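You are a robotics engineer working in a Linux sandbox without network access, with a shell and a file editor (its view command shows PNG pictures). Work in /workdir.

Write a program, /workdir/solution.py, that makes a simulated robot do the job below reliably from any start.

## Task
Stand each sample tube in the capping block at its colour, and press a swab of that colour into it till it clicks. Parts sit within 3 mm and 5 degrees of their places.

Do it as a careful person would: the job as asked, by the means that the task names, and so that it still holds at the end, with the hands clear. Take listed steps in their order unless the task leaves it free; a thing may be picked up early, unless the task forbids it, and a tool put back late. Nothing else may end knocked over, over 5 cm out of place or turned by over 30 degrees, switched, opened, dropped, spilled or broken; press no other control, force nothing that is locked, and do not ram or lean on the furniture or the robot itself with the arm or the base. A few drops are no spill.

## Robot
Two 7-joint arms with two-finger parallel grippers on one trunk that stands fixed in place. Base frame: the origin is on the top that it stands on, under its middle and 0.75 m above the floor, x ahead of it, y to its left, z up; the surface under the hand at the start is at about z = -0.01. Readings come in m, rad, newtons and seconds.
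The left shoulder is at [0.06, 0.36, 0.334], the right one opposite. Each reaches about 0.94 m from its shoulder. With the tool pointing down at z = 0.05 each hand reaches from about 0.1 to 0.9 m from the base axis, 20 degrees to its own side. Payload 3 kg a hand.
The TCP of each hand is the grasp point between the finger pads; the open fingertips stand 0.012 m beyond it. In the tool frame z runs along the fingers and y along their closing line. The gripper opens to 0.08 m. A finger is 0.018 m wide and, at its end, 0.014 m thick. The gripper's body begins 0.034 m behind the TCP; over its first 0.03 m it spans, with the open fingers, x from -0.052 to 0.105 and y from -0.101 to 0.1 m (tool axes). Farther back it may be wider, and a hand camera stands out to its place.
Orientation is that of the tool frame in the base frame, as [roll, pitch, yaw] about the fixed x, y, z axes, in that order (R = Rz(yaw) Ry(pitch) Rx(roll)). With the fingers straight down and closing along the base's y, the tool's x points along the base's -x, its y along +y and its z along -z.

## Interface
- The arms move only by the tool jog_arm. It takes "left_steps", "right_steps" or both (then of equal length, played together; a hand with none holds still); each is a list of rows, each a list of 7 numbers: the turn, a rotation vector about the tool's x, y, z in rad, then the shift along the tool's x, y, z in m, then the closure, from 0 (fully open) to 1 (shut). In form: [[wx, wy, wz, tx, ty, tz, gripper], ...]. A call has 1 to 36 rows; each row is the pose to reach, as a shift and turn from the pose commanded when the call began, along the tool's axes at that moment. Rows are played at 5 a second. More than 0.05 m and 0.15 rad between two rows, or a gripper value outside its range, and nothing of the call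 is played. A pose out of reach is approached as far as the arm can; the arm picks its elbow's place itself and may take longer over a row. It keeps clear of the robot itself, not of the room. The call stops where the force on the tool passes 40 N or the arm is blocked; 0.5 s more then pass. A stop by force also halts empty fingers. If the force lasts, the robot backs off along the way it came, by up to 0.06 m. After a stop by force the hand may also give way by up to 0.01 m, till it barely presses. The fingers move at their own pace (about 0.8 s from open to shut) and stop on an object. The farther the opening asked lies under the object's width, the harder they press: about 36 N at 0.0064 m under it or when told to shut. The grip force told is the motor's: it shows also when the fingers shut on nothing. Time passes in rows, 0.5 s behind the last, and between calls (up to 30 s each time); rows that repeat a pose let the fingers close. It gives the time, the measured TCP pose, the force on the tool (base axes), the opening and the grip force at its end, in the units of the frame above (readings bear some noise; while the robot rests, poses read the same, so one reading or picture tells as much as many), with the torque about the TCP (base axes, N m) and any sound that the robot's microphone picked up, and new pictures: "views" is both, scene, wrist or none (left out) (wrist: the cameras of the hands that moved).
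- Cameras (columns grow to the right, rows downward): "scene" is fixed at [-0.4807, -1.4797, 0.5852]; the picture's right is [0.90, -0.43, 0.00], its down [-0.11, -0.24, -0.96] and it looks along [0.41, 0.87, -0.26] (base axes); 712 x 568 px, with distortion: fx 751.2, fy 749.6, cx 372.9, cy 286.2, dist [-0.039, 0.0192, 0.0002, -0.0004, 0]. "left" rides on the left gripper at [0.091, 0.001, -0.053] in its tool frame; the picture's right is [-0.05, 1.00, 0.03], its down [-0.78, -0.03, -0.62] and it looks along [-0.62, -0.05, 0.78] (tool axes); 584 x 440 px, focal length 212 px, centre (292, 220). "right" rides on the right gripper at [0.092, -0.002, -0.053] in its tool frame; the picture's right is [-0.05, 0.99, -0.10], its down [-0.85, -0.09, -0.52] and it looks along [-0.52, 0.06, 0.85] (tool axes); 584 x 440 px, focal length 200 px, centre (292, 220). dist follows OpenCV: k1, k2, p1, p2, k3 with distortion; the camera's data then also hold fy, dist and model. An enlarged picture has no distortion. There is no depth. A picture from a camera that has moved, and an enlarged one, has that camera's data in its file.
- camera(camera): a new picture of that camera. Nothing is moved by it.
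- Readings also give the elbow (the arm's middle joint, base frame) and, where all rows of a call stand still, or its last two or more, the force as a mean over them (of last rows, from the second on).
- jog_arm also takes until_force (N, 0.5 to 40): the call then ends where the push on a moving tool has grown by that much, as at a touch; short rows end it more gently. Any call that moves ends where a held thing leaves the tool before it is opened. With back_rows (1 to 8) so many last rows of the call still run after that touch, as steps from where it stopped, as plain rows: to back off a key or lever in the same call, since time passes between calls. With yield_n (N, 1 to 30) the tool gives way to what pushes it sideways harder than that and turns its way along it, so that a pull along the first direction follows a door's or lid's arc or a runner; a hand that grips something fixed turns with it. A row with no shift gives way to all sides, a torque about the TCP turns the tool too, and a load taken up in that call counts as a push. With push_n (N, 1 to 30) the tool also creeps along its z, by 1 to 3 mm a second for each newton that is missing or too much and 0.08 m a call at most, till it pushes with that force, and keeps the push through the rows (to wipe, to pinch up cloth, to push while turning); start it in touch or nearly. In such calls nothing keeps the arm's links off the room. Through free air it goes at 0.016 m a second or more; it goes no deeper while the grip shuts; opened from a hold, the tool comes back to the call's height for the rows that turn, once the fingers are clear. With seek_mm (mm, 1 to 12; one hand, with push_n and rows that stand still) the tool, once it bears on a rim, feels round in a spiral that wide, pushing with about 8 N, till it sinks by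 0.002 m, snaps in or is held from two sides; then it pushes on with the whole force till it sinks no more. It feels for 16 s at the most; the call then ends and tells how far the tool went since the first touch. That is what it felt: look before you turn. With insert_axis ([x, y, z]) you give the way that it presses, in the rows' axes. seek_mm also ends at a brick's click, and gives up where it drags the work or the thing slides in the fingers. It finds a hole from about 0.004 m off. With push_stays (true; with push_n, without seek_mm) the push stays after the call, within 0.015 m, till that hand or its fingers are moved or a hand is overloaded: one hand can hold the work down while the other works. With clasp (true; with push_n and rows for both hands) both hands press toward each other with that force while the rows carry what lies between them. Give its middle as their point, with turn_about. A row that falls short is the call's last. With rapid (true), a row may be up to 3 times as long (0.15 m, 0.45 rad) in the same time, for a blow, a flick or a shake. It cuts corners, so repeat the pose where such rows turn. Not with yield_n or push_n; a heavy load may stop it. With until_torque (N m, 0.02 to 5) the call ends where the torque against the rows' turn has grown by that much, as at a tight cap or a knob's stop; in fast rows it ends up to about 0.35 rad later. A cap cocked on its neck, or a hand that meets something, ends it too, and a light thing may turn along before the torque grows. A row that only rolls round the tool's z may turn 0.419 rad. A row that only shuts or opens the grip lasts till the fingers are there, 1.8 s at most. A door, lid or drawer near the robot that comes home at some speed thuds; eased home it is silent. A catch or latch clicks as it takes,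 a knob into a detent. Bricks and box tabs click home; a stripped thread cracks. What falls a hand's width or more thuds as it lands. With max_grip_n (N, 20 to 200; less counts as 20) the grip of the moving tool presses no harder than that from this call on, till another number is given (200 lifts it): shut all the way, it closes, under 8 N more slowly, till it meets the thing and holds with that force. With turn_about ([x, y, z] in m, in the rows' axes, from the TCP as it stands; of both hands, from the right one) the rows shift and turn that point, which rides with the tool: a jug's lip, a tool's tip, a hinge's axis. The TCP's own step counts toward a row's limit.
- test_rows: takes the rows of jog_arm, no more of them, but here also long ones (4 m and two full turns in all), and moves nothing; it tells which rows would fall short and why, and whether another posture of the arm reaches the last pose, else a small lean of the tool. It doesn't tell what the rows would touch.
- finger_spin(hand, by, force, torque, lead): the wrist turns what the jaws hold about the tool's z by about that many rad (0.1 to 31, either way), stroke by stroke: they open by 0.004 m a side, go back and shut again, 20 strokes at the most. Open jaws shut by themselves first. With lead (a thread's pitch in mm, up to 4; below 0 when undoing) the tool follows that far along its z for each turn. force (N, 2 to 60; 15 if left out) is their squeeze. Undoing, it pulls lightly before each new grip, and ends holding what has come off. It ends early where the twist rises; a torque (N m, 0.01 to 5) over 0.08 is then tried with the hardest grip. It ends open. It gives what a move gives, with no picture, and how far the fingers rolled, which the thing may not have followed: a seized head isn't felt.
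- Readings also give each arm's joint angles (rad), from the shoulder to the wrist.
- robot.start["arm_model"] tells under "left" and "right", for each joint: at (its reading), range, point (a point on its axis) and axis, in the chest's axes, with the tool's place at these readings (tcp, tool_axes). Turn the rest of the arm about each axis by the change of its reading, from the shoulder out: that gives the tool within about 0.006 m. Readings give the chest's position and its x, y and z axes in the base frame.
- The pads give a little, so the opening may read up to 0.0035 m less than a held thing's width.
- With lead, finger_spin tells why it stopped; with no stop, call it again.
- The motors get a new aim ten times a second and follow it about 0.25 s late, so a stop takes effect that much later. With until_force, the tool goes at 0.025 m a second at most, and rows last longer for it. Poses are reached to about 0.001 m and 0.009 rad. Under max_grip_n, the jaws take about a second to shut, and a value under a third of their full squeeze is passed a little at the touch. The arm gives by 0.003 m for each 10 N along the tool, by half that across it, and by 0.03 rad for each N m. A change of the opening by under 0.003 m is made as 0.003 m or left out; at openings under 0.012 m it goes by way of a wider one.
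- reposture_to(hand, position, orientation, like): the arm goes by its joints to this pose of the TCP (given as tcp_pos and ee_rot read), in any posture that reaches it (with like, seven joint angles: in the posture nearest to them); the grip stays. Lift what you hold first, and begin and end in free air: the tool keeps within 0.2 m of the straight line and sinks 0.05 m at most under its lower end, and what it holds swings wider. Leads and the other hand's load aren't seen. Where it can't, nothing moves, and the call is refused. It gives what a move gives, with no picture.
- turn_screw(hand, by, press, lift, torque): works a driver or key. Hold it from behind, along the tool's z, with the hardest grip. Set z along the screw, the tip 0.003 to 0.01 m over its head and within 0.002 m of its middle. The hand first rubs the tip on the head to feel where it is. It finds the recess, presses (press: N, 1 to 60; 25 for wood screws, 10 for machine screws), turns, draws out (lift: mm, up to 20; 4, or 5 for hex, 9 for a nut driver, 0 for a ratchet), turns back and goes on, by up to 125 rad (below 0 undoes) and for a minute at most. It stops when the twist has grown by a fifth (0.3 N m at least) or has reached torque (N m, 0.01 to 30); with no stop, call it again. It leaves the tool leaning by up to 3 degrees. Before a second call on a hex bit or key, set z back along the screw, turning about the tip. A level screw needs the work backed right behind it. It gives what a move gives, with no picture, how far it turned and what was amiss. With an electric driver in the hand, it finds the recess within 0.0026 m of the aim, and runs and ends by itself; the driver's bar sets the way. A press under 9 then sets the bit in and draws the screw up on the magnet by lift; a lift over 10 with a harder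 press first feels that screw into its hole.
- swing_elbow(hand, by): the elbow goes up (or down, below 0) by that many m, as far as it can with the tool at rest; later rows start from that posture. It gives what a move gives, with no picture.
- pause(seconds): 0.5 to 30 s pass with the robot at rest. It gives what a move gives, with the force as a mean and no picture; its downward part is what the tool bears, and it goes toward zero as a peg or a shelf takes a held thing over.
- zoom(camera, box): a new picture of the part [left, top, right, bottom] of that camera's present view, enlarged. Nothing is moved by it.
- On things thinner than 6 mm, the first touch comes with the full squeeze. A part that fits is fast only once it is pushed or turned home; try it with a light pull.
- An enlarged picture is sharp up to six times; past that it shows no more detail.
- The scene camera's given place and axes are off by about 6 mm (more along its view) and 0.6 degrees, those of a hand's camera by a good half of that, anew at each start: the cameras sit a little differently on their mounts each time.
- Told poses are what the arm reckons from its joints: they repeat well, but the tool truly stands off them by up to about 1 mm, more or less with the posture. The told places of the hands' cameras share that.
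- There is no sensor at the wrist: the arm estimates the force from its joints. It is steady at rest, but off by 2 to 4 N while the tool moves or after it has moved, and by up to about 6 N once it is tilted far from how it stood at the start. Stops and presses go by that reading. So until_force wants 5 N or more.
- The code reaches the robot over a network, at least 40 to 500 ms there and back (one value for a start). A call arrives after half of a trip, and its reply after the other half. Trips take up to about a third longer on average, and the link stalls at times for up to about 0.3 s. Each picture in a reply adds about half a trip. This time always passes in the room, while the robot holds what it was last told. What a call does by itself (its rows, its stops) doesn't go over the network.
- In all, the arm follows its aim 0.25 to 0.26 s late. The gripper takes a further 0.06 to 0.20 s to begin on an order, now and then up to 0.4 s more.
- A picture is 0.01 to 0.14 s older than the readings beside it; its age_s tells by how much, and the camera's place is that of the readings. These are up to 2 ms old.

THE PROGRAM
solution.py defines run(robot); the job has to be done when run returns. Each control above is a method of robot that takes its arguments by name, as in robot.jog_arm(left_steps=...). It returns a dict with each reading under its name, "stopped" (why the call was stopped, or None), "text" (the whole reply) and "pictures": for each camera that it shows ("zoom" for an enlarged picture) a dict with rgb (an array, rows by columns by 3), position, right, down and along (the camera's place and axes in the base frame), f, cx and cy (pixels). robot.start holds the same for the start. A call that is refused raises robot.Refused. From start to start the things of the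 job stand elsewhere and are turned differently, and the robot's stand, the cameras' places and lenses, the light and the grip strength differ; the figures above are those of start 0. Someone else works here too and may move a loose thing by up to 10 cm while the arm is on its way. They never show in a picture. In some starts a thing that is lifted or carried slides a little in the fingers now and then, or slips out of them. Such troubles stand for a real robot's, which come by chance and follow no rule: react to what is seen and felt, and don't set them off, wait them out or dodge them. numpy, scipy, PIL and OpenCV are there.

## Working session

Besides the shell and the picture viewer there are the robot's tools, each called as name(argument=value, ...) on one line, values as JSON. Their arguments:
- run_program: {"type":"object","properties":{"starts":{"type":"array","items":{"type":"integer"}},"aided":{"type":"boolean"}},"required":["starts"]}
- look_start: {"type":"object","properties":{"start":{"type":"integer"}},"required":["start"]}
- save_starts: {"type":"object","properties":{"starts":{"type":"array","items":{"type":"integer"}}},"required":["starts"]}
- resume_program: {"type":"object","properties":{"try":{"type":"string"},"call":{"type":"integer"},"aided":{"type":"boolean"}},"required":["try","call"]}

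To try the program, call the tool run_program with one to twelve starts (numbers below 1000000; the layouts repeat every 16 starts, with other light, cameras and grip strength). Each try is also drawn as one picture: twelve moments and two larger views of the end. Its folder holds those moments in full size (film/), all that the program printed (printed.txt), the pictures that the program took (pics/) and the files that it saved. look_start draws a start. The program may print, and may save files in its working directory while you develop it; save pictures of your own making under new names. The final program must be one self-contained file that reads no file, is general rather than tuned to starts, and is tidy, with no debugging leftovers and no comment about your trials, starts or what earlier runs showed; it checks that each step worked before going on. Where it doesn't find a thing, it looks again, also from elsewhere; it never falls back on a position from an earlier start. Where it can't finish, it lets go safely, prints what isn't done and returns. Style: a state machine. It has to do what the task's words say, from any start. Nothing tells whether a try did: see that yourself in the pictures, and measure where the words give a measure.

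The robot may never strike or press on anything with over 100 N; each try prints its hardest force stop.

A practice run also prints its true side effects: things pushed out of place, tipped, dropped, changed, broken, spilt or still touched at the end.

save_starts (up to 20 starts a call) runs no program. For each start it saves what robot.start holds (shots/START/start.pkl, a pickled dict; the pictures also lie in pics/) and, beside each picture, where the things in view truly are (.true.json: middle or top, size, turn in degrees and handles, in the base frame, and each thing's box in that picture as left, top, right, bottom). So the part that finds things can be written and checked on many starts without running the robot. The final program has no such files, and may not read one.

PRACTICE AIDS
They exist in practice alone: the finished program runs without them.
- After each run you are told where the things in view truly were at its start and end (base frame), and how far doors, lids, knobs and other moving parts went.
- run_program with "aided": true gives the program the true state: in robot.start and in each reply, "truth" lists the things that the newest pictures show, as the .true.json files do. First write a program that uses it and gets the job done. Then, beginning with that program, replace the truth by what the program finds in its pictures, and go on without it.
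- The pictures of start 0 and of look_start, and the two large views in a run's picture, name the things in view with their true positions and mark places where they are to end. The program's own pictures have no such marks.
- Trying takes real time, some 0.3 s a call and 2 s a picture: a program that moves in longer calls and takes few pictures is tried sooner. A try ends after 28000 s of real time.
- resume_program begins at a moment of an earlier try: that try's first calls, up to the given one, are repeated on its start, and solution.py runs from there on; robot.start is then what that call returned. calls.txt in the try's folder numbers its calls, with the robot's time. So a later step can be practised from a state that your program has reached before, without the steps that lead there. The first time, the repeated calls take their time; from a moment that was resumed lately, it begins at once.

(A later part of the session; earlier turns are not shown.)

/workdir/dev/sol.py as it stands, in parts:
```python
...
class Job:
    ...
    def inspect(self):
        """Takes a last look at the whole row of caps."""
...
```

```bash
cd /workdir && cat src/50_job.py
```

```text
# ----------------------------------------------------------------------------------------
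# The job
# ----------------------------------------------------------------------------------------

class State(enum.Enum):
    FIND_BLOCK = enum.auto()
    CALIBRATE = enum.auto()
    SURVEY = enum.auto()
    CHOOSE = enum.auto()
    APPROACH = enum.auto()
    GRASP = enum.auto()
    CARRY = enum.auto()
    STAND_TUBE = enum.auto()
    THREAD_SWAB = enum.auto()
    PRESS_SWAB = enum.auto()
    PRESS_CAP = enum.auto()
    SET_DOWN = enum.auto()
    RELEASE = enum.auto()
    CHECK = enum.auto()
    INSPECT = enum.auto()
    RECOVER = enum.auto()
    FINISH = enum.auto()
    DONE = enum.auto()


class Job:
    """The state machine: each state is the method of its name, and gives the next state."""

    # The leaflet's steps: three tubes, three more, three swabs, three more.
    STEPS = [(kind, slots) for kind in (TUBE, SWAB) for slots in ((0, 1, 2), (3, 4, 5))]
    MAX_SETBACKS = 30
    MAX_TRIES = 4  # of one move
    TOUCH_FORCE = 7.0
    INSERT_FORCE = 14.0
    PRESS_FORCE = 31.0
    TOLERANCE = 0.003
    SIDESTEPS = np.linspace(-0.15, 0.15, 7)  # from the best place to look from

    def __init__(self, robot):
        self.robot = robot
        self.troubles = (Setback, robot.Refused, ValueError)  # the last from a fit that breaks down
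        self.arms = [Arm(robot, "left"), Arm(robot, "right")]
        self.scene = Camera(robot, "scene")
        self.planner = Planner(self.arms)
        self.block = None
        self.calibrated = False
        self.loose = []     # parts that are still to be moved
        self.seated = {}    # parts seen in their places, by kind and slot
        self.racked = {TUBE: [], SWAB: []}  # where the tops of parts have been seen in their holders
        self.transfer = None
        self.way = None     # poses from where the hand is to over the chosen part
        self.held = None    # the part in the fingers, in the tool frame
        self.retries = 0    # with the part in the fingers
        self.setbacks = 0
        self.tried = []     # transfers that filled no slot
        self.surveyed = False  # since the last part was moved

    def run(self):
        state = State.FIND_BLOCK
        state = restore(self, state)  #DEV
        while state is not State.DONE:
            log("STATE", state.name, round(time.process_time(), 1)); self.robot._state = state.name; snapshot(self, state)  #DEV
            try:
                state = getattr(self, state.name.lower())()
            except self.troubles as trouble:
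                if isinstance(trouble, ValueError): import traceback; print("VALUEERROR", traceback.format_exc())  #DEV
                print(f"{state.name}: {trouble}")
                log("SETBACK", state.name, trouble)  #DEV
                self.setbacks += 1
                state = State.FINISH if state is State.RECOVER and self.exhausted else State.RECOVER

    @property
    def arm(self):
        return self.transfer.arm

    @property
    def parts(self):
        return self.loose + list(self.seated.values())

    @property
    def exhausted(self):
        return self.setbacks > self.MAX_SETBACKS

    def seat(self, kind, slot):
        block = self.block
        return Part(kind, block.colours[slot], at_height(block.hole(slot), block.table + kind.seated_top))

    def undone(self):
        return [(kind, slot) for kind, slots in self.STEPS for slot in slots if (kind, slot) not in self.seated]

    def visit(self, arm, poses, height, penalties=0.0):
        """Takes the empty hand to the best of these poses that it can reach; tells whether it could."""
        facing = self.planner.other(arm).facing
        costs = self.planner.cost(arm, poses, facing) + penalties
        costs += self.planner.cost(arm, [pose.at_height(max(pose.position[2], height)) for pose in poses], facing)
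        for index in np.argsort(costs)[:4]:
            way = self.planner.route(arm, arm.pose, poses[index], height)
            if costs[index] < HOPELESS / 4 and arm.reachable_share(way) == 1:
                arm.travel(way)
                return True
        return False

    # -- finding things --------------------------------------------------------------

    def find_block(self):
        """Looks down from both hands and from the scene camera, more widely if need be."""
        for reach, swing in ((0.36, 0.0), (0.6, 0.3), (0.45, 0.6)):
            corners = [(x, y, 0.0) for x in (0.1, 0.1 + reach) for y in (-reach, reach)]
            views = []
            for arm in self.arms:
                outward = np.clip(arm.first_bearing - arm.side * swing, -1.0, 1.0)
                way = arm.route(arm.pose, arm.from_polar(0.34, outward, 0.5, lean=-0.45), ROOM_HEIGHT)
                if arm.reachable_share(way) == 1:
                    arm.travel(way)
                views.append(arm.camera.look_at(corners, 0.0))
                arm.opening = WORK_OPENING
                arm.park(arm.first_bearing)
            views.append(self.scene.look_at(corners, 0.0))
            blocks = [block for block in (find_block(view, BLOCK_HEIGHT) for view in views) if block]
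            log("blocks", [b.centre for b in blocks])  #DEV
            for block in blocks:
                agreeing = sum(flat_distance(block.centre, other.centre) < 0.05 for other in blocks)
                if agreeing > len(blocks) / 2:
                    self.block = block
                    return State.CALIBRATE
        return State.FINISH

    def calibrate(self):
        """Each hand views the block from several sides, which tells how its camera really sits."""
        found = []
        for arm in self.arms:
            views = []
            for twist, lean, z in ((0.9, 0.2, 0.2), (0.0, -0.4, 0.27), (-1.5, 0.35, 0.19), (-2.7, 0.0, 0.18)):
                poses, penalties = [], []
                for along, across, turn in itertools.product(self.SIDESTEPS, (0, 0.04, 0.08), (-0.3, 0, 0.3)):
                    spot = at_height(self.block.centre + along * self.block.along + across * self.block.across, z)
                    heading = bearing(spot - arm.shoulder) + arm.side * twist + turn
                    ahead = (self.block.centre - spot) @ level(heading)
                    poses.append(Pose.downward(spot, heading, lean))
                    penalties.append((np.hypot(along, across) / 0.1) ** 2 + abs(turn) + shortage(ahead, 0.0, 0.05))
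                if self.visit(arm, poses, 0.18, penalties):
                    views.append(arm.camera.look_at([self.block.patch(0), self.block.patch(HOLE_COUNT - 1)], 0.035))
            arm.park(arm.first_bearing)
            guesses = [find_block(view, self.block.centre[2]) for view in views]
            guess = next((block for block in guesses if block), self.block)
            block, shares = calibrate_on_block(arm.camera, views, guess) if views else (None, [])
            log("calib", arm.name, block, np.round(shares, 2), arm.camera.shift); EXTRA[arm.name] = (arm.camera.turn, arm.camera.shift, tuple(block))  #DEV
            if sum(share > 0.4 for share in shares) < 3:
                raise Setback(f"the {arm.name} camera did not see the block well enough")
            self.block = block
            found.append(block)
        self.block = Block(np.mean([block.centre for block in found], axis=0),
                           np.mean([block.yaw for block in found]), self.block.colours)
        self.calibrated = True
        return State.SURVEY

    def survey(self):
        """Finds the loose parts and maps the room; while parts are missing, from more places."""
        block, wide, close = self.block, [], []
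        for stations in ([(0.3, 0.06), (0.04, 0.12)], [(0.2, 0.15), (0.12, -0.06), (0.42, 0.12)]):
            for arm in self.arms:
                self.planner.other(arm).park(self.planner.other(arm).first_bearing)
                for along, across in stations:
                    spot = block.centre - arm.side * along * block.along + across * block.across
                    best = Pose.downward(at_height(spot, ROOM_HEIGHT + 0.02), bearing(spot - arm.shoulder), -0.45)
                    poses = [best.shifted((x, y, 0)) for x, y in itertools.product(self.SIDESTEPS, repeat=2)]
                    penalties = [(flat_distance(pose.position, spot) / 0.1) ** 2 for pose in poses]
                    if self.visit(arm, poses, ROOM_HEIGHT, penalties):
                        wide.append(arm.camera.take())
                        close += [arm.camera.take(*box) for box in colour_clusters(wide[-1], block.table)]
            if self.take_stock(close):
                break
        self.planner.map_room(wide, block, self.racked)
        self.surveyed = True
        EXTRA.setdefault("rooms", []).append(self.planner.room.heights)  #DEV
        for p in self.loose: log("loose", p, p.top, p.axis, err(self.robot, p))  #DEV
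        return State.CHOOSE

    def take_stock(self, views):
        """Works out from the views where each part is; tells whether all were clearly seen."""
        self.loose = []
        for kind in (TUBE, SWAB):
            tops = []
            for part in find_upright(views, kind, self.block.table + kind.racked_top):
                slot = self.block.slot_at(part.top)
                if slot is None:
                    tops.append(part.top)
                    self.loose.append(part)
                elif (kind is TUBE and part.colour == self.block.colours[slot]
                      and flat_distance(part.top, self.block.hole(slot)) < 1.5 * self.TOLERANCE):
                    self.seated.setdefault((TUBE, slot), part)
            if not all(any(flat_distance(top, old) < 0.006 for old in self.racked[kind]) for top in tops):
                self.racked[kind] = tops
        missing = Counter((kind, self.block.colours[slot]) for kind, slot in self.undone())
        missing -= Counter((part.kind, part.colour) for part in self.loose)
        sure = True
        for kind, colour in missing.elements():
            stray, support = find_stray(views, kind, colour, self.block, self.parts)
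            sure &= support > CLEAR_SUPPORT
            if support > LEAST_SUPPORT:
                self.loose.append(stray)
        # A seated part may merely be hidden; it has left its place only if it turns up elsewhere.
        for key, part in list(self.seated.items()):
            if confirm(views, part)[1] < LEAST_SUPPORT:
                others = [other for other in self.parts if other is not part]
                stray, support = find_stray(views, part.kind, part.colour, self.block, others)
                sure &= support > CLEAR_SUPPORT
                if support > CLEAR_SUPPORT and np.linalg.norm(stray.top - part.top) > 2 * self.TOLERANCE:
                    del self.seated[key]
                    self.loose.append(stray)
        return sure

    # -- choosing --------------------------------------------------------------------

    def choose(self):
        """Picks the next part, its slot, the arm and the poses."""
        self.planner.parts = self.parts
        if not self.undone():
            return State.INSPECT
        if self.exhausted:
            return State.FINISH
        tries = Counter((str(transfer.part), transfer.slot) for transfer in self.tried)
        for moves in self.agenda():
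            transfer = self.rehearse([transfer for part, seat, slot in moves if tries[str(part), slot] < self.MAX_TRIES
                                      for transfer in self.planner.transfers(part, seat, slot)])
            if transfer:
                self.transfer = transfer
                self.tried.append(transfer)
                self.arm.clicked = False
                return State.APPROACH
        return State.FINISH if self.surveyed else State.SURVEY

    def agenda(self):
        """Lists of moves (part, seat, slot), the most urgent first.

        A fallen part goes first: to its slot if that is due, else back to its holder, else to
        where it lies more handily. Then come the steps in their order.
        """
        steps = [[(part, self.seat(kind, slot), slot)
                  for slot in slots for part in self.loose if self.fits(part, kind, slot)]
                 for kind, slots in self.STEPS if any((kind, slot) not in self.seated for slot in slots)]
        for part in self.loose:
            if part.fallen:
                yield [move for move in steps[0] if move[0] is part]
                yield [(part, rest, None) for rest in self.vacancies(part)]
                yield [(part, rest, None) for rest in self.planner.resting_places(part)]
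        yield from steps

    def fits(self, part, kind, slot):
        due = (kind, slot) not in self.seated and (kind is TUBE or (TUBE, slot) in self.seated)
        return (due and part.kind is kind and part.colour == self.block.colours[slot]
                and not self.taken(self.block.hole(slot), part))

    def taken(self, place, part):
        """Whether another loose part stands in this place or lies over it."""
        return any(flat_distance(np.linspace(other.top, other.foot), place).min() < 2 * PART_RADIUS
                   for other in self.loose if other is not part)

    def vacancies(self, part):
        return [replace(part, top=top, axis=UP) for top in self.racked[part.kind] if not self.taken(top, part)]

    def rehearse(self, options):
        """The best of these transfers whose whole way is in reach, or None."""
        last_arm = self.transfer and self.arm
        options.sort(key=lambda option: option.cost + (option.slot or 0) + 0.5 * (option.arm is not last_arm)
                     + 4 * sum(option.likeness(old) for old in self.tried))
        for _ in range(40):
            if not options:
                break
            option = options.pop(0)
            arm = option.arm
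            log("option", option.arm.name, option.part, option.slot, round(option.cost, 2), option.arm.polar(option.pick), option.arm.polar(option.place))  #DEV
            self.planner.other(arm).park(self.planner.idle_facing(arm, [option.part.top, option.seat.top]))
            hover = option.pick.at_height(0.18 if option.part.fallen else option.hover_height)
            self.way = self.planner.route(arm, arm.pose, hover, 0.2)
            there = self.way + [option.pick.shifted(-0.006 * UP)] * 3
            whole = there + self.onward(option, option.pick.shifted(way_out(option.part)))
            share = arm.reachable_share(whole)
            if share == 1:
                return option
            if share < len(there) / len(whole):
                options = [other for other in options if other.likeness(option) < 0.95 or other.depth != option.depth]
        return None

    def onward(self, transfer, start):
        """The way to the transfer's place, and as far past it as the arm gives under the push."""
        return self.planner.route(transfer.arm, start, transfer.place.shifted(-0.011 * UP), CARRY_HEIGHT)

    # -- taking a part ---------------------------------------------------------------

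    def look_again(self, part):
        view = self.arm.camera.look_at([part.top, part.at(part.kind.painted[1])], 0.022)
        return relocate(view, part)

    def approach(self):
        """Goes over the part and looks where exactly it is now."""
        part = self.transfer.part
        self.arm.travel(self.way)
        if part.fallen:
            self.arm.feel((self.transfer.hover_height - self.arm.pose.position[2]) * UP, self.TOUCH_FORCE, 0.005)
        seen = self.look_again(part)
        if seen is None:
            raise Setback(f"the {part} is not where it was")
        log("approach", seen, seen.top - part.top, err(self.robot, seen))  #DEV
        part.top, part.axis = seen.top, seen.axis
        if part.kind is SWAB and np.linalg.norm(part.top - self.transfer.seat.top) < 1.5 * self.TOLERANCE:
            return State.PRESS_CAP
        return State.GRASP

    def grasp(self):
        arm, part, pick = self.arm, self.transfer.part, self.transfer.pick
        pick = gripping_pose(part, self.transfer.depth, pick.heading, pick.lean)
        arm.settle(pick.at_height(arm.pose.position[2]))
        arm.feel(pick.position - arm.pose.position, self.TOUCH_FORCE, 0.005)
        if arm.pose.position[2] > pick.position[2] + self.TOLERANCE:
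            raise Setback(f"the fingers did not get down round the {part}")
        arm.settle(pick.at_height(arm.pose.position[2]))
        arm.grip(0.0)
        if not arm.holding:
            raise Setback(f"the fingers missed the {part}")
        # The pads centre the part between them.
        held = arm.pose.to_tool(part)
        self.held = replace(held, top=held.top * [1, 0, 1], axis=unit(held.axis * [1, 0, 1]))
        place = placing_pose(self.held, self.transfer.seat, self.transfer.place.heading)
        self.transfer = self.transfer._replace(place=place)
        self.retries, self.surveyed, arm.clicked = 0, False, False
        return State.CARRY

    def carry(self):
        arm = self.arm
        if arm.pose.position[2] < 0.2:
            arm.ease(way_out(arm.pose.to_base(self.held)))
        above = self.transfer.place.at_height(CARRY_HEIGHT if self.held.kind is SWAB else 0.19)
        maybe_drop(self, above)  #DEV
        arm.travel(self.planner.route(arm, arm.pose, above, CARRY_HEIGHT))
        if self.transfer.slot is None:
            return State.SET_DOWN
        return State.STAND_TUBE if self.held.kind is TUBE else State.THREAD_SWAB

    def look_at_held(self, also=(), stick=False, touching=False):
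        """Sees how the part sits in the fingers now; gives the view, which also shows these points."""
        arm = self.arm
        if not arm.holding:
            raise Setback(f"the {self.held} slipped out")
        part = arm.pose.to_base(self.held)
        points = [part.top, part.at((part.kind.length if stick else part.kind.painted[1]) + 0.03), *also]
        view = arm.camera.look_at(points, 0.018)
        seen = locate_held(view, arm.pose, self.held, touching)
        if seen and stick:
            unchanged = np.linalg.norm(seen.foot - self.held.foot) < self.TOLERANCE
            seen = (aim_of_swab(view, arm.pose, seen) or aim_of_swab(arm.camera.look_at(points, 0.05), arm.pose, seen)
                    or (seen if unchanged else None))
        if seen is None:
            raise Setback(f"the {part} is not to be seen in the fingers")
        log("held", seen.top * 1e3, seen.axis, "change", (seen.top - self.held.top) * 1e3, round(np.degrees(angle_between(seen.axis, self.held.axis)), 2), err(self.robot, arm.pose.to_base(seen)))  #DEV
        self.held = seen
        return view

    # -- putting it in ---------------------------------------------------------------

    @property
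    def rise(self):
        """How high the held part is over its seat."""
        return self.arm.pose.to_base(self.held).top[2] - self.transfer.seat.top[2]

    def line_up(self, target):
        """Brings the held part's top over this point, with the part turned as it is to sit."""
        pose, seat = self.arm.pose, self.transfer.seat
        goal = placing_pose(self.held, seat, pose.heading).shifted(at_height(target - seat.top, self.rise))
        if abs(goal.lean - pose.lean) > 0.12:
            raise Setback(f"the {self.held} has turned in the fingers")
        self.arm.settle(goal)

    def lower(self):
        """Lowers the held part until its widest stretch is about to enter."""
        entry = self.held.kind.engagement + 0.007
        if self.arm.feel((entry - self.rise) * UP, self.TOUCH_FORCE, 0.005):
            self.look_at_held(touching=True)
            if self.rise > entry:
                raise Setback(f"the {self.held} met something on its way down")

    def push_home(self):
        """Feels the held part down on to its seat, seeking the way where it catches on an edge."""
        for attempt in range(3):
            if attempt == 2:
                self.arm.seek(self.INSERT_FORCE)
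            self.arm.feel(-(self.rise + 0.009) * UP, self.INSERT_FORCE, 0.002)
            if not self.arm.holding or abs(self.rise) > self.TOLERANCE:
                self.look_at_held(touching=True)
            log("push", round(self.rise * 1e3, 1))  #DEV
            if abs(self.rise) <= self.TOLERANCE:
                return
        raise Setback(f"the {self.held} did not come down on its seat")

    def stand_tube(self):
        self.line_up_with_hole()
        self.lower()
        self.line_up_with_hole()
        self.push_home()
        return State.RELEASE

    def line_up_with_hole(self):
        slot = self.transfer.slot
        view = self.look_at_held([self.block.hole(slot), self.block.patch(slot)])
        self.line_up(locate_block(view, self.block).hole(slot))

    def set_down(self):
        """Leaves the part in its holder, or lays it on the table."""
        if self.transfer.seat.fallen:
            self.arm.feel(-(self.rise - 0.01) * UP, self.TOUCH_FORCE, 0.005)
            self.arm.feel(-0.012 * UP, self.TOUCH_FORCE, 0.0015)
            return State.RELEASE
        self.look_at_held(stick=self.held.kind is SWAB)
        self.line_up(self.transfer.seat.top)
        self.lower()
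        self.push_home()
        return State.RELEASE

    def thread_swab(self):
        """Lowers the stick into the tube, and lines the plug up with the mouth."""
        tube = self.seated[TUBE, self.transfer.slot]
        self.look_at_held(stick=True)
        self.line_up(tube.top)
        self.lower()
        seen = relocate(self.look_at_held([tube.at(LABEL_SPAN[1])]), tube)
        if seen is None:
            raise Setback(f"the {tube} is not to be seen in the block")
        log("tube", seen.top - tube.top, seen.axis, err(self.robot, seen))  #DEV
        self.line_up(seen.top)
        return State.PRESS_SWAB

    def press_swab(self):
        """Presses the swab in, no harder than the grip bears without sliding."""
        arm = self.arm
        for attempt in range(3):
            if attempt == 2:
                arm.seek(self.INSERT_FORCE)
            arm.feel(-(self.rise + 0.002) * UP, 10.0, 0.0015)
            if not arm.clicked and (self.rise > SWAB.engagement - 0.003 or not arm.holding):
                self.look_at_held(touching=True)
            log("plug", round(self.rise * 1e3, 1), arm.clicked)  #DEV
            if arm.clicked or self.rise < SWAB.engagement - 0.003:
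                arm.press(min(0.7 * arm.reading("finger_force"), self.PRESS_FORCE))
                log("pressed", round(self.rise * 1e3, 1), arm.clicked)  #DEV
                if arm.clicked or abs(self.rise) < SWAB.engagement - 0.003:
                    return State.RELEASE
        raise Setback(f"the plug of the {self.held} did not enter the tube")

    def release(self):
        arm, seat = self.arm, self.transfer.seat
        if flat_distance(arm.pose.to_base(self.held).top, seat.top) > 0.002:
            self.line_up(seat.top)
        arm.grip(WORK_OPENING)
        self.held = None
        arm.shift((seat.top[2] + 0.03 - arm.pose.position[2]) * UP)
        unclicked = seat.kind is SWAB and self.transfer.slot is not None and not arm.clicked
        return State.PRESS_CAP if unclicked else State.CHECK

    def press_cap(self):
        """Presses a stiff swab home with the tips of the shut fingers."""
        arm, seat, before = self.arm, self.transfer.seat, self.arm.pose
        poses = [pressing_pose(seat.top + 0.018 * UP, heading, lean) for heading in HEADINGS for lean in LEANS]
        penalties = [(pose.lean / 0.3) ** 2 + 0.1 * abs(wrap(pose.heading - before.heading)) for pose in poses]
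        if not self.visit(arm, poses, before.position[2], penalties):
            raise Setback(f"the cap of the {seat} is out of reach")
        over = arm.pose
        arm.grip(0.0)
        if arm.feel(-0.024 * UP, self.TOUCH_FORCE, 0.0015):
            arm.press(self.PRESS_FORCE)
        log("cap", round((arm.pose.position[2] - over.position[2] + 0.018) * 1e3, 1), arm.clicked)  #DEV
        arm.settle(over)
        arm.grip(WORK_OPENING)
        if not arm.clicked:
            raise Setback(f"the {seat} did not click")
        return State.CHECK

    def check(self):
        """Looks whether the part stays in its place by itself."""
        seat, slot = self.transfer.seat, self.transfer.slot
        seen = self.look_again(seat)
        if seen: log("check", seen.top - seat.top, seen.axis, err(self.robot, seen))  #DEV
        if seen is None or flat_distance(seen.top, seat.top) > 1.5 * self.TOLERANCE:
            raise Setback(f"the {seat} is not in its place")
        self.loose.remove(self.transfer.part)
        if slot is None:
            self.loose.append(seen)
            return State.SURVEY if self.retries else State.CHOOSE
        self.seated[seat.kind, slot] = seen
        self.tried.pop()
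        return State.CHOOSE

    # -- ending ----------------------------------------------------------------------

    def inspect(self):
        """Takes a last look at the whole row of caps."""
        if self.surveyed:
            return State.FINISH
        arm, block = self.arm, self.block
        poses = [Pose.downward(at_height(block.hole(slot), CARRY_HEIGHT), heading)
                 for slot in (2, 3) for heading in HEADINGS]
        penalties = [abs(level(pose.heading) @ block.along) for pose in poses]
        caps = [self.seat(SWAB, slot) for slot in range(HOLE_COUNT)]
        if self.visit(arm, poses, CARRY_HEIGHT, penalties) and all(self.look_again(cap) for cap in caps):
            return State.FINISH
        return State.SURVEY

    def recover(self):
        """Tries anew with what the hand holds, or else puts that away, or else looks round again."""
        if not self.calibrated:
            return State.FINISH if self.setbacks > 2 else State.FIND_BLOCK
        transfer = self.transfer
        if transfer and transfer.slot is not None and self.arm.clicked:
            self.seated.setdefault((transfer.seat.kind, transfer.slot), transfer.seat)
        elif self.held and self.arm.holding and self.retries < 5:
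            self.retries += 1
            rests = self.vacancies(transfer.part) + self.planner.resting_places(transfer.part)
            goals = [(rest, None) for rest in rests]
            if self.retries < 3 and not self.exhausted:
                goals.insert(0, (transfer.seat, transfer.slot))
            if any(self.redirect(*goal) for goal in goals):
                return State.CARRY
        self.held = None
        for arm in self.arms:
            arm.let_go(self.block.table)
        return State.FINISH if self.exhausted else State.SURVEY

    def redirect(self, seat, slot):
        """Seeks another pose that puts the held part on this seat; tells whether there is one."""
        arm = self.arm
        poses, costs = self.planner.places(arm, self.held, self.transfer.part, seat, self.planner.other(arm).facing)
        costs += [0.5 * abs(abs(wrap(pose.heading - arm.pose.heading)) - 0.6) for pose in poses]
        for index in np.argsort(costs)[:8]:
            transfer = self.transfer._replace(seat=seat, slot=slot, place=poses[index])
            if costs[index] < HOPELESS / 2 and arm.reachable_share(self.onward(transfer, arm.pose)) == 1:
                self.transfer = transfer
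                return True
        return False

    def finish(self):
        for arm in self.arms:
            try:
                arm.park(arm.first_bearing)
            except self.troubles as trouble:
                print(f"The {arm.name} arm is not parked: {trouble}")
        if not self.calibrated:
            print("Not done: the capping block was not found, and nothing was moved.")
        elif self.undone():
            print("Not done:", ", ".join(f"{self.seat(kind, slot)} in hole {slot + 1}" for kind, slot in self.undone()))
        else:
            print("Done: all tubes stand at their colours, and all swabs have clicked.")
        return State.DONE


def run(robot):
    robot = Spy(robot)  #DEV
    try: return Job(robot).run()  #DEV
    finally: robot.save()  #DEV
    Job(robot).run()
```

```bash
cd /workdir && cat src/30_arm.py; cat dev/t_white.py; cat dev/replay.py
```

```text
# ----------------------------------------------------------------------------------------
# Arms
# ----------------------------------------------------------------------------------------

CARRY_HEIGHT = 0.265  # of the TCP: a held part passes over all other parts
ROOM_HEIGHT = 0.34    # of the TCP: the hand passes over all that stands on the table
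WORK_OPENING = 0.030
FLANGE_LENGTH = 0.207  # from the TCP back to the last joint but one


class Setback(Exception):
    """A step did not work out."""


class Arm:
    """One arm with its gripper, its camera and its latest readings."""

    FULL_OPENING = 0.08
    MAX_ROWS = 36
    PARK_RADIUS = 0.30
    PARK_HEIGHT = 0.75
    PARK_JOINTS = (-0.47, 0.0, 1.39, 0.0, 2.22, 0.0)  # from the second joint on

    def __init__(self, robot, name):
        self.robot = robot
        self.name = name
        self.side = 1 if name == "left" else -1
        self.readings = robot.start
        chest = np.array(robot.start["chest position"])
        model = robot.start["arm_model"][name]
        self.shoulder = chest + model["point"][0]
        self.swivel_sign = np.sign(model["axis"][0][2])
        self.opening = self.width
        self.clicked = False
        self.first_bearing = bearing(self.pose.position - self.shoulder)
        self.camera = Camera(robot, name, lambda: self.pose)

    def reading(self, what):
        return np.array(self.readings[f"{self.name}_{what}"])

    @property
    def pose(self):
        return Pose(self.reading("tcp_pos"), Rotation.from_euler("xyz", self.reading("ee_rot")).as_matrix())

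    @property
    def width(self):
        return float(self.reading("grip_width"))

    @property
    def facing(self):
        """The bearing that the first joint is turned to."""
        return self.swivel_sign * self.reading("joint angles")[0]

    @property
    def elbow_drift(self):
        """How far the elbow stands beside the upright plane through the shoulder and the wrist."""
        wrist = self.pose.position - FLANGE_LENGTH * self.pose.axes[:, 2]
        return abs((self.reading("elbow") - self.shoulder) @ level(bearing(wrist - self.shoulder) + np.pi / 2))

    @property
    def holding(self):
        return self.opening == 0 and abs(self.width - 2 * PART_RADIUS) < 0.005

    def polar(self, pose):
        """A pose as radius and bearing from the shoulder, height, twist and lean of the hand."""
        outward = bearing(pose.position - self.shoulder)
        easiest = -self.side * np.pi / 4
        twist = easiest + wrap(pose.heading - outward - easiest)
        return np.array([flat_distance(pose.position, self.shoulder), outward, pose.position[2], twist, pose.lean])

    def from_polar(self, radius, outward, z, twist=0.0, lean=0.0):
        return Pose.downward(at_height(self.shoulder + radius * level(outward), z), outward + twist, lean)

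    def sweep(self, start, goal):
        """Poses on a way round the arm's own base, with a soft start and a soft end."""
        first, last = self.polar(start), self.polar(goal)
        span = last - first
        length = np.linalg.norm([span[0], span[1] * max(first[0], last[0]), span[2]])
        turn = np.hypot(span[1] + span[3], span[4])
        count = int(np.ceil(max(length / 0.028, turn / 0.085, 1)))
        fractions = (1 - np.cos(np.pi * np.arange(1, count) / count)) / 2
        return [self.from_polar(*(first + fraction * span)) for fraction in fractions] + [goal]

    def route(self, start, goal, height):
        """Poses straight up to at least this height, across, and straight down."""
        corners = [start, start.at_height(max(start.position[2], height)),
                   goal.at_height(max(goal.position[2], height)), goal]
        legs = [self.sweep(a, b) for a, b in itertools.pairwise(corners)
                if np.linalg.norm(self.row(a, b)) > 1e-3]
        return [pose for leg in legs for pose in leg] or [goal]

    @staticmethod
    def row(start, goal):
        turn = Rotation.from_matrix(start.axes.T @ goal.axes).as_rotvec()
        return np.r_[turn, (goal.position - start.position) @ start.axes]

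    def steps(self, poses):
        closure = float(np.clip(1 - self.opening / self.FULL_OPENING, 0, 1))
        start, turn, rows = self.pose, np.zeros(3), []
        for pose in poses:
            row = self.row(start, pose)
            # Past half a turn, the rotation vector has to go on the same way round.
            turn = min(row[:3], row[:3] - 2 * np.pi * unit(row[:3]), key=lambda way: np.linalg.norm(way - turn))
            rows.append([*map(float, turn), *map(float, row[3:]), closure])
        return {f"{self.name}_steps": rows}

    def reachable_share(self, poses):
        """The share of these poses, from the first on, that the arm could pass from where it is."""
        picks = np.unique(np.linspace(len(poses) - 1, 0, self.MAX_ROWS).round().astype(int))
        try:
            reply = self.robot.test_rows(**self.steps([poses[pick] for pick in picks]))
        except self.robot.Refused:
            return 0.0
        shortfall = re.search(r"fall short\D*(\d+)", reply["text"])
        if shortfall: log("test", self.name, len(picks), reply["text"][:260])  #DEV
        return picks[int(shortfall[1]) - 1] / len(poses) if shortfall else 1.0

    def jog(self, poses, **options):
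        self.readings = self.robot.jog_arm(**self.steps(poses), **options)
        self.clicked |= bool(re.search("snap|click", str(self.readings.get("heard"))))
        return self.readings

    def follow(self, poses):
        """Passes these poses through free air, and makes up for a small miss at their end."""
        for stretch in (poses, poses[-1:]):
            stopped = self.jog(stretch)["stopped"]
            miss = self.row(self.pose, poses[-1])
            excess = max(np.linalg.norm(miss[:3]) / 0.03, np.linalg.norm(miss[3:]) / 0.006)
            if stopped or excess > 2.5:
                break
            if excess <= 1:
                return
        raise Setback(stopped or f"the {self.name} hand fell short")

    def travel(self, poses):
        """Follows a long way in stretches, between which the elbow is kept from drifting aside."""
        while poses:
            twist, start = self.polar(self.pose)[3], self.pose
            within = itertools.takewhile(
                lambda pose: abs(self.polar(pose)[3] - twist) < 1.3 and np.linalg.norm(self.row(start, pose)[:3]) < 2.6,
                poses[1:self.MAX_ROWS])
            stretch = [poses[0], *within]
            poses = poses[len(stretch):]
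            self.follow(stretch)
            if self.elbow_drift > 0.055:
                self.readings = self.robot.swing_elbow(hand=self.name, by=0.1)
                log("  drift", round(self.elbow_drift, 3))  #DEV

    def settle(self, goal):
        """Closes in on a goal that is near."""
        for _ in range(3):
            miss = goal.position - self.pose.position
            tipped = angle_between(goal.axes[:, 2], self.pose.axes[:, 2])
            if np.linalg.norm(miss * [1, 1, 0.4]) < 0.0008 and tipped < 0.01:
                return
            self.follow(self.sweep(self.pose, goal))

    def shift(self, shift):
        self.follow(self.sweep(self.pose, self.pose.shifted(shift)))

    def line(self, shift, step):
        count = int(np.clip(np.ceil(np.linalg.norm(shift) / step), 1, self.MAX_ROWS))
        start = self.pose
        return [start.shifted(shift * (row + 1) / count) for row in range(count)]

    def ease(self, shift):
        self.follow(self.line(shift, 0.004))

    def feel(self, shift, force, step):
        """Moves in short steps until the push has grown by this force; tells whether it has."""
        return self.jog(self.line(shift, step), until_force=force)["stopped"] is not None

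    def press(self, force):
        """Presses straight down bit by bit, up to this force or just past a click, and eases off."""
        start, unloaded = self.pose.position, self.reading("force")[2]
        commanded = start
        for _ in range(15):
            home = self.clicked
            step = (start - self.pose.position) * [0.4, 0.4, 0.0] - 0.0015 * UP
            commanded = commanded + step
            stopped = self.jog([self.pose.shifted(step)])["stopped"]
            if stopped:
                return
            if home or self.reading("force")[2] - unloaded > force or start[2] - self.pose.position[2] > 0.007:
                break
        self.jog([self.pose.shifted(self.pose.position - commanded)])

    def seek(self, force):
        """Feels round in a spiral for the way down, and pushes on with this force."""
        self.jog([self.pose] * 2, push_n=force, seek_mm=3, insert_axis=(-UP @ self.pose.axes).tolist())

    def grip(self, opening):
        self.opening = opening
        self.jog([self.pose] * 2)

    def let_go(self, table):
        """Lowers what it still holds until that touches, opens, and rises clear of the parts."""
        if self.holding:
            self.feel((table + 0.015 - self.pose.position[2]) * UP, 6.0, 0.005)
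        if self.opening == 0:
            self.grip(WORK_OPENING)
        if self.pose.position[2] < 0.17:
            self.shift((0.18 - self.pose.position[2]) * UP)

    def park(self, facing):
        """Stands tall over its own base, out of the other arm's way."""
        radius, outward, z, twist, lean = self.polar(self.pose)
        if z > self.PARK_HEIGHT - 0.01 and abs(self.facing - facing) < 0.15:
            return
        goal = self.from_polar(self.PARK_RADIUS, facing, self.PARK_HEIGHT)
        inward = np.clip(radius, 0.32, 0.5)
        forward = outward + np.clip(self.first_bearing - outward, -0.4, 0.4)
        for over in (self.from_polar(inward, forward, max(z, ROOM_HEIGHT), twist, lean / 2),
                     self.from_polar(inward, outward, max(z, ROOM_HEIGHT), twist, lean)):
            for height in (CARRY_HEIGHT, min(z + 0.04, CARRY_HEIGHT), z):
                poses = self.route(self.pose, over, height) + self.sweep(over, goal)
                if self.reachable_share(poses) == 1:
                    self.travel(poses)
                    self.straighten(goal, facing)
                    return
        raise Setback(f"the {self.name} arm finds no way up")

    def straighten(self, pose, facing):
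        """Brings the parked arm's elbow back into the upright plane through its hand, if it can."""
        if abs(self.facing - facing) < 0.1:
            return
        with contextlib.suppress(self.robot.Refused):
            self.readings = self.robot.reposture_to(
                hand=self.name, position=pose.position.tolist(),
                orientation=Rotation.from_matrix(pose.axes).as_euler("xyz").tolist(),
                like=[float(self.swivel_sign * facing), *self.PARK_JOINTS])


import sys,glob; sys.path.insert(0,'/workdir/dev')
from replay import *
np.set_printoptions(precision=2)
seen=set()
for d in sorted(glob.glob('/workdir/runs/01[5689]*')+glob.glob('/workdir/runs/021*')):
    st=d.split('start')[-1]
    if st in seen: continue
    seen.add(st); r=Run(d.split('/')[-1]); b=r.block; SN=r.L['extra']['snaps']; n1=[s['n'] for s in SN if s['state']=='CHOOSE'][0]
    for cam in ('left','right'):
        W=[];T=[];C={0:[],1:[],2:[]}
        for i,e in enumerate(r.pics):
            if e['cam']!=cam or e['n']>n1: continue
            v=r.view(i); v.rgb=cv2.imdecode(e['pic']['rgb'],1).astype(np.float32)
            if e['state']=='CALIBRATE':
                px=v.project(np.array([[b.patch(s+.5) for s in range(5)]])); W+=list(S.sample(v.rgb,px)[v.shows(px)])
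                px=v.project(np.array([[S.at_height(b.patch(s)+k*b.across,b.table) for s in range(5) for k in (-0.06,0.1)]])); T+=list(S.sample(v.rgb,px)[v.shows(px)])
            if e['state']=='SURVEY':
                for t in e['truth'] or []:
                    if 'capped' in t['name']:
                        px=v.project(np.array([[np.array(t['centre'])+[0,0,0.055]]]))
                        if v.shows(px).all(): C[S.COLOURS.index(t['name'].split()[0])].append(S.sample(v.rgb,px)[0,0])
        w=np.median(W,0); g=w.mean()/w; T=np.array(T)
        f=lambda g:np.array([np.median(S.purity(np.array(C[c])*g)[:,c]) if C[c] else np.nan for c in range(3)])
        print(st.rjust(3),cam[0],'white',w.round(),'gain',g,'caps',f(1),'->',f(g),'table',np.median(S.purity(T),0)[1:],'->',np.median(S.purity(T*g),0)[1:])
"""helpers to look at a logged run offline"""
import pickle, cv2, numpy as np, sys, os, importlib.util
np.set_printoptions(precision=4, suppress=True, linewidth=200)
def load_sol():
    cwd=os.getcwd(); os.chdir('/tmp')
    spec=importlib.util.spec_from_file_location('sol','/workdir/dev/sol.py'); m=importlib.util.module_from_spec(spec); sys.modules['sol']=m; spec.loader.exec_module(m); os.chdir(cwd)
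    m.log=lambda *a: None
    return m
S=load_sol()
class Cam:
    def __init__(s,turn,shift): s.turn,s.shift=turn,shift
    def correct(s,e): S.Camera.correct(s,e)
class Run:
    def __init__(s,name):
        import glob
        s.dir=(glob.glob(f"/workdir/runs/{name}")+glob.glob(f"/workdir/runs/{name}*"))[0]
        s.L=pickle.load(open(s.dir+'/log.pkl','rb')); s.pics=s.L['pics']; ex=s.L['extra']
        s.cams={n:Cam(*ex[n][:2]) if n in ex else Cam(np.eye(3),np.zeros(3)) for n in ('left','right','scene')}
        bl=[ex[n][2] for n in ('left','right') if n in ex]
        s.block=S.Block(np.mean([b[0] for b in bl],0),np.mean([b[1] for b in bl]),bl[0][2]) if bl else None
    def view(s,i):
        e=s.pics[i]; return S.View(dict(e['pic'],rgb=cv2.imdecode(e['pic']['rgb'],1)),s.cams[e['cam']])
    def pose(s,i):
        e=s.pics[i]; c=e['cam']; return S.Pose(np.array(e['last'][c+'_tcp_pos']),S.Rotation.from_euler('xyz',e['last'][c+'_ee_rot']).as_matrix())
    def index(s,n): return [i for i,e in enumerate(s.pics) if e['n']==n][0]
    def list(s):
        print(' | '.join(f"{i} #{p['n']} {p['cam'][0]} {p['state']} {round(p['pic']['f'])}" for i,p in enumerate(s.pics)))
def bgr(v): return np.ascontiguousarray(v.rgb.astype(np.uint8)[...,::-1])
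def sheet(ims,cols,out,labels=None):
    h,w=ims[0].shape[:2]; k=min(1.0,1750/(w*cols)); w,h=int(w*k),int(h*k)
    ims=[cv2.resize(i,(w,h),interpolation=cv2.INTER_AREA) for i in ims]
    for i,l in zip(ims,labels or []): cv2.putText(i,str(l),(3,14),0,0.5,(0,255,255),1)
    while len(ims)%cols: ims.append(ims[0]*0)
    cv2.imwrite(f'/workdir/pics/{out}.png',np.vstack([np.hstack(ims[k:k+cols]) for k in range(0,len(ims),cols)]))
if __name__=='__main__':
    r=Run(sys.argv[1])
    if len(sys.argv)==2: r.list()
    else:
        ids=[r.index(int(a[1:])) if a[0]=='#' else int(a) for a in sys.argv[3:]]
        sheet([bgr(r.view(i)) for i in ids],int(sys.argv[2]),'r',[f"{i} #{r.pics[i]['n']} {r.pics[i]['state']}" for i in ids])
```

```bash
cd /workdir && cp -r src /tmp/src_026 && python3 - <<'E'
import sys; sys.path.insert(0,'dev')
import inspect, ed
print(inspect.getsource(ed))
E
cat dev/t_held.py; cat dev/t_stray.py; ls dev; ls runs | tail -40
```

```text
def sub(f,a,b):
    f='/workdir/src/'+f if '/' not in f else f
    s=open(f).read(); assert s.count(a)==1,(f,a,s.count(a)); open(f,'w').write(s.replace(a,b))
def between(f,a,b,new):
    """replace from the start of a up to (not including) b"""
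    f='/workdir/src/'+f if '/' not in f else f
    s=open(f).read(); assert s.count(a)==1,(f,a,s.count(a)); i=s.index(a); j=s.index(b,i+1) if b else len(s); open(f,'w').write(s[:i]+new+s[j:])

"""replays the held looks from the snapshots"""
import sys,re,glob,time; sys.path.insert(0,'/workdir/dev')
from replay import *
K=dict(tube=S.TUBE,swab=S.SWAB); un=lambda p: S.Part(K[p[0]],p[1],np.array(p[2]),np.array(p[3]))
msgs=[]; S.log=lambda *a: msgs.append(' '.join(map(str,a[1:])))
E=[]; LE=[]
for name in sys.argv[1:]:
  for d in sorted(glob.glob(f'/workdir/runs/{name}*')):
    r=Run(d.split('/')[-1])
    for sn in r.L['extra']['snaps']:
        if sn['state']!='THREAD_SWAB': continue
        try: i=r.index(sn['n']+1)
        except IndexError: continue
        P=r.pose(i); v=r.view(i); e=r.pics[i]; held=un(sn['held']); msgs.clear()
        T=[t for t in e['truth'] or [] if 'capped' in t['name']]
        if not T: continue
        t=min(T,key=lambda t:np.linalg.norm(np.array(t['centre'])+[0,0,.05]-P.position))
        h=S.locate_held(v,P,held); g=h and S.aim_of_swab(v,P,h)
        if g:
            err=(P.to_base(g).at(0.055)-t['centre'])*1e3; err=np.array([err@S.level(P.heading),err@P.axes[:,1],err[2]]); LE.append(P.lean); E.append(np.r_[err,np.degrees(S.angle_between(g.axis,held.axis))])
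        if not g or abs(err).max()>2.2 or E[-1][3]>2: print(d[-11:],e['n'],'lean',round(P.lean,2),'true tilt',t['tilt'],g and E[-1].round(1),msgs)
E=np.array(E); print(len(E),np.median(E,0).round(2),np.percentile(abs(E),95,axis=0).round(2))
LE=np.array(LE)
for lo,hi in ((-1,-0.3),(-0.3,-0.1),(-0.1,0.1),(0.1,0.3),(0.3,0.6),(0.6,2)):
    m=(LE>lo)&(LE<=hi)
    if m.any(): print(lo,hi,m.sum(),np.median(E[m],0).round(2),abs(E[m]).max(0).round(2))
"""t_stray.py RUNPREFIX [-v]: replays the later surveys"""
import sys,glob,time; sys.path.insert(0,'/workdir/dev')
from replay import *
from multiprocessing import Pool
cv2.setNumThreads(1)
K=dict(tube=S.TUBE,swab=S.SWAB); un=lambda p: S.Part(K[p[0]],p[1],np.array(p[2]),np.array(p[3]))
V='-v' in sys.argv
def one(a):
    name,n0,n1=a; r=Run(name); sn=[s for s in r.L['extra']['snaps'] if s['n']==n0 and s['state']=='SURVEY'][0]
    msgs=[]; S.log=lambda *a: msgs.append(' '.join(map(str,a))) if V and a[0][0]==' ' else None
    ids=[i for i,e in enumerate(r.pics) if n0<e['n']<=n1]
    f0={c:r.L['start']['pictures'][c]['f'] for c in ('left','right')}
    views=[(i,r.view(i)) for i in ids]; stations=list(dict.fromkeys(v.station for _,v in views))
    close=[v for k,(i,v) in enumerate(views) if k and views[k-1][1].station==v.station]
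    class R: truth=[t for i in ids for t in (r.pics[i]['truth'] or [])]
    out=[]
    for ns in sorted({4,len(stations)}):
        j=S.Job.__new__(S.Job); j.block=r.block; j.seated={(K[k],s):un(p) for k,s,p in sn['seated']}; j.racked={K[k]:[np.array(t) for t in v] for k,v in sn['racked'].items()}; j.loose=[]
        t=time.process_time(); ok=j.take_stock([v for v in close if v.station in stations[:ns]])
        odd=[p for p in j.loose if p.fallen or abs(p.top[2]-j.block.table-p.kind.racked_top)>0.003]
        out.append(f"{name} #{n0} st{ns} {ok} n={len(j.loose)+len(j.seated)} {time.process_time()-t:.0f}s "+'; '.join(f"{p} {p.top.round(3)} {S.err(R,p)}" for p in odd)); out+=msgs; msgs.clear()
    return '\n'.join(out)
jobs=[]
for a in sys.argv[1:]:
  if a[0]=='-': continue
  pre,_,only=a.partition(':')
  for d in sorted(glob.glob(f'/workdir/runs/{pre}')+glob.glob(f'/workdir/runs/{pre}_*')):
    sn=pickle.load(open(d+'/log.pkl','rb'))['extra']['snaps']
    ep=[(d.split('/')[-1],a['n'],b['n']) for a,b in zip(sn,sn[1:]) if a['state']=='SURVEY']
    jobs+=[e for e in ep[0 if only else 1:] if not only or e[1]==int(only)]
with Pool(4) as p:
    for o in p.imap(one,jobs): print(o)
base0.py
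blocks.json
blocks.py
c7.npy
col.py
common.py
devlog.py
dims.py
dims2.py
ed.py
ep.py
film.py
last.py
meas.py
meas2.py
mont.py
null.py
pp.py
replay.py
resume.py
sol.py
stats.py
sw.py
t_gap.py
t_held.py
t_held2.py
t_plug.py
t_stick.py
t_stray.py
t_survey.py
t_white.py
tail.sh
016_start22
016_start27
017_start0
017_start12
017_start2
017_start3
017_start5
017_start7
018_start33
018_start34
018_start35
018_start36
018_start37
018_start38
019_start33
019_start37
019_start39
019_start40
019_start41
019_start42
020_start100
020_start101
020_start102
020_start103
020_start104
020_start105
020_start106
020_start107
020_start108
020_start109
020_start110
020_start111
021_start100
021_start109
021_start111
022_start109
023_start109
024_start109
025_start109
026_start109
```

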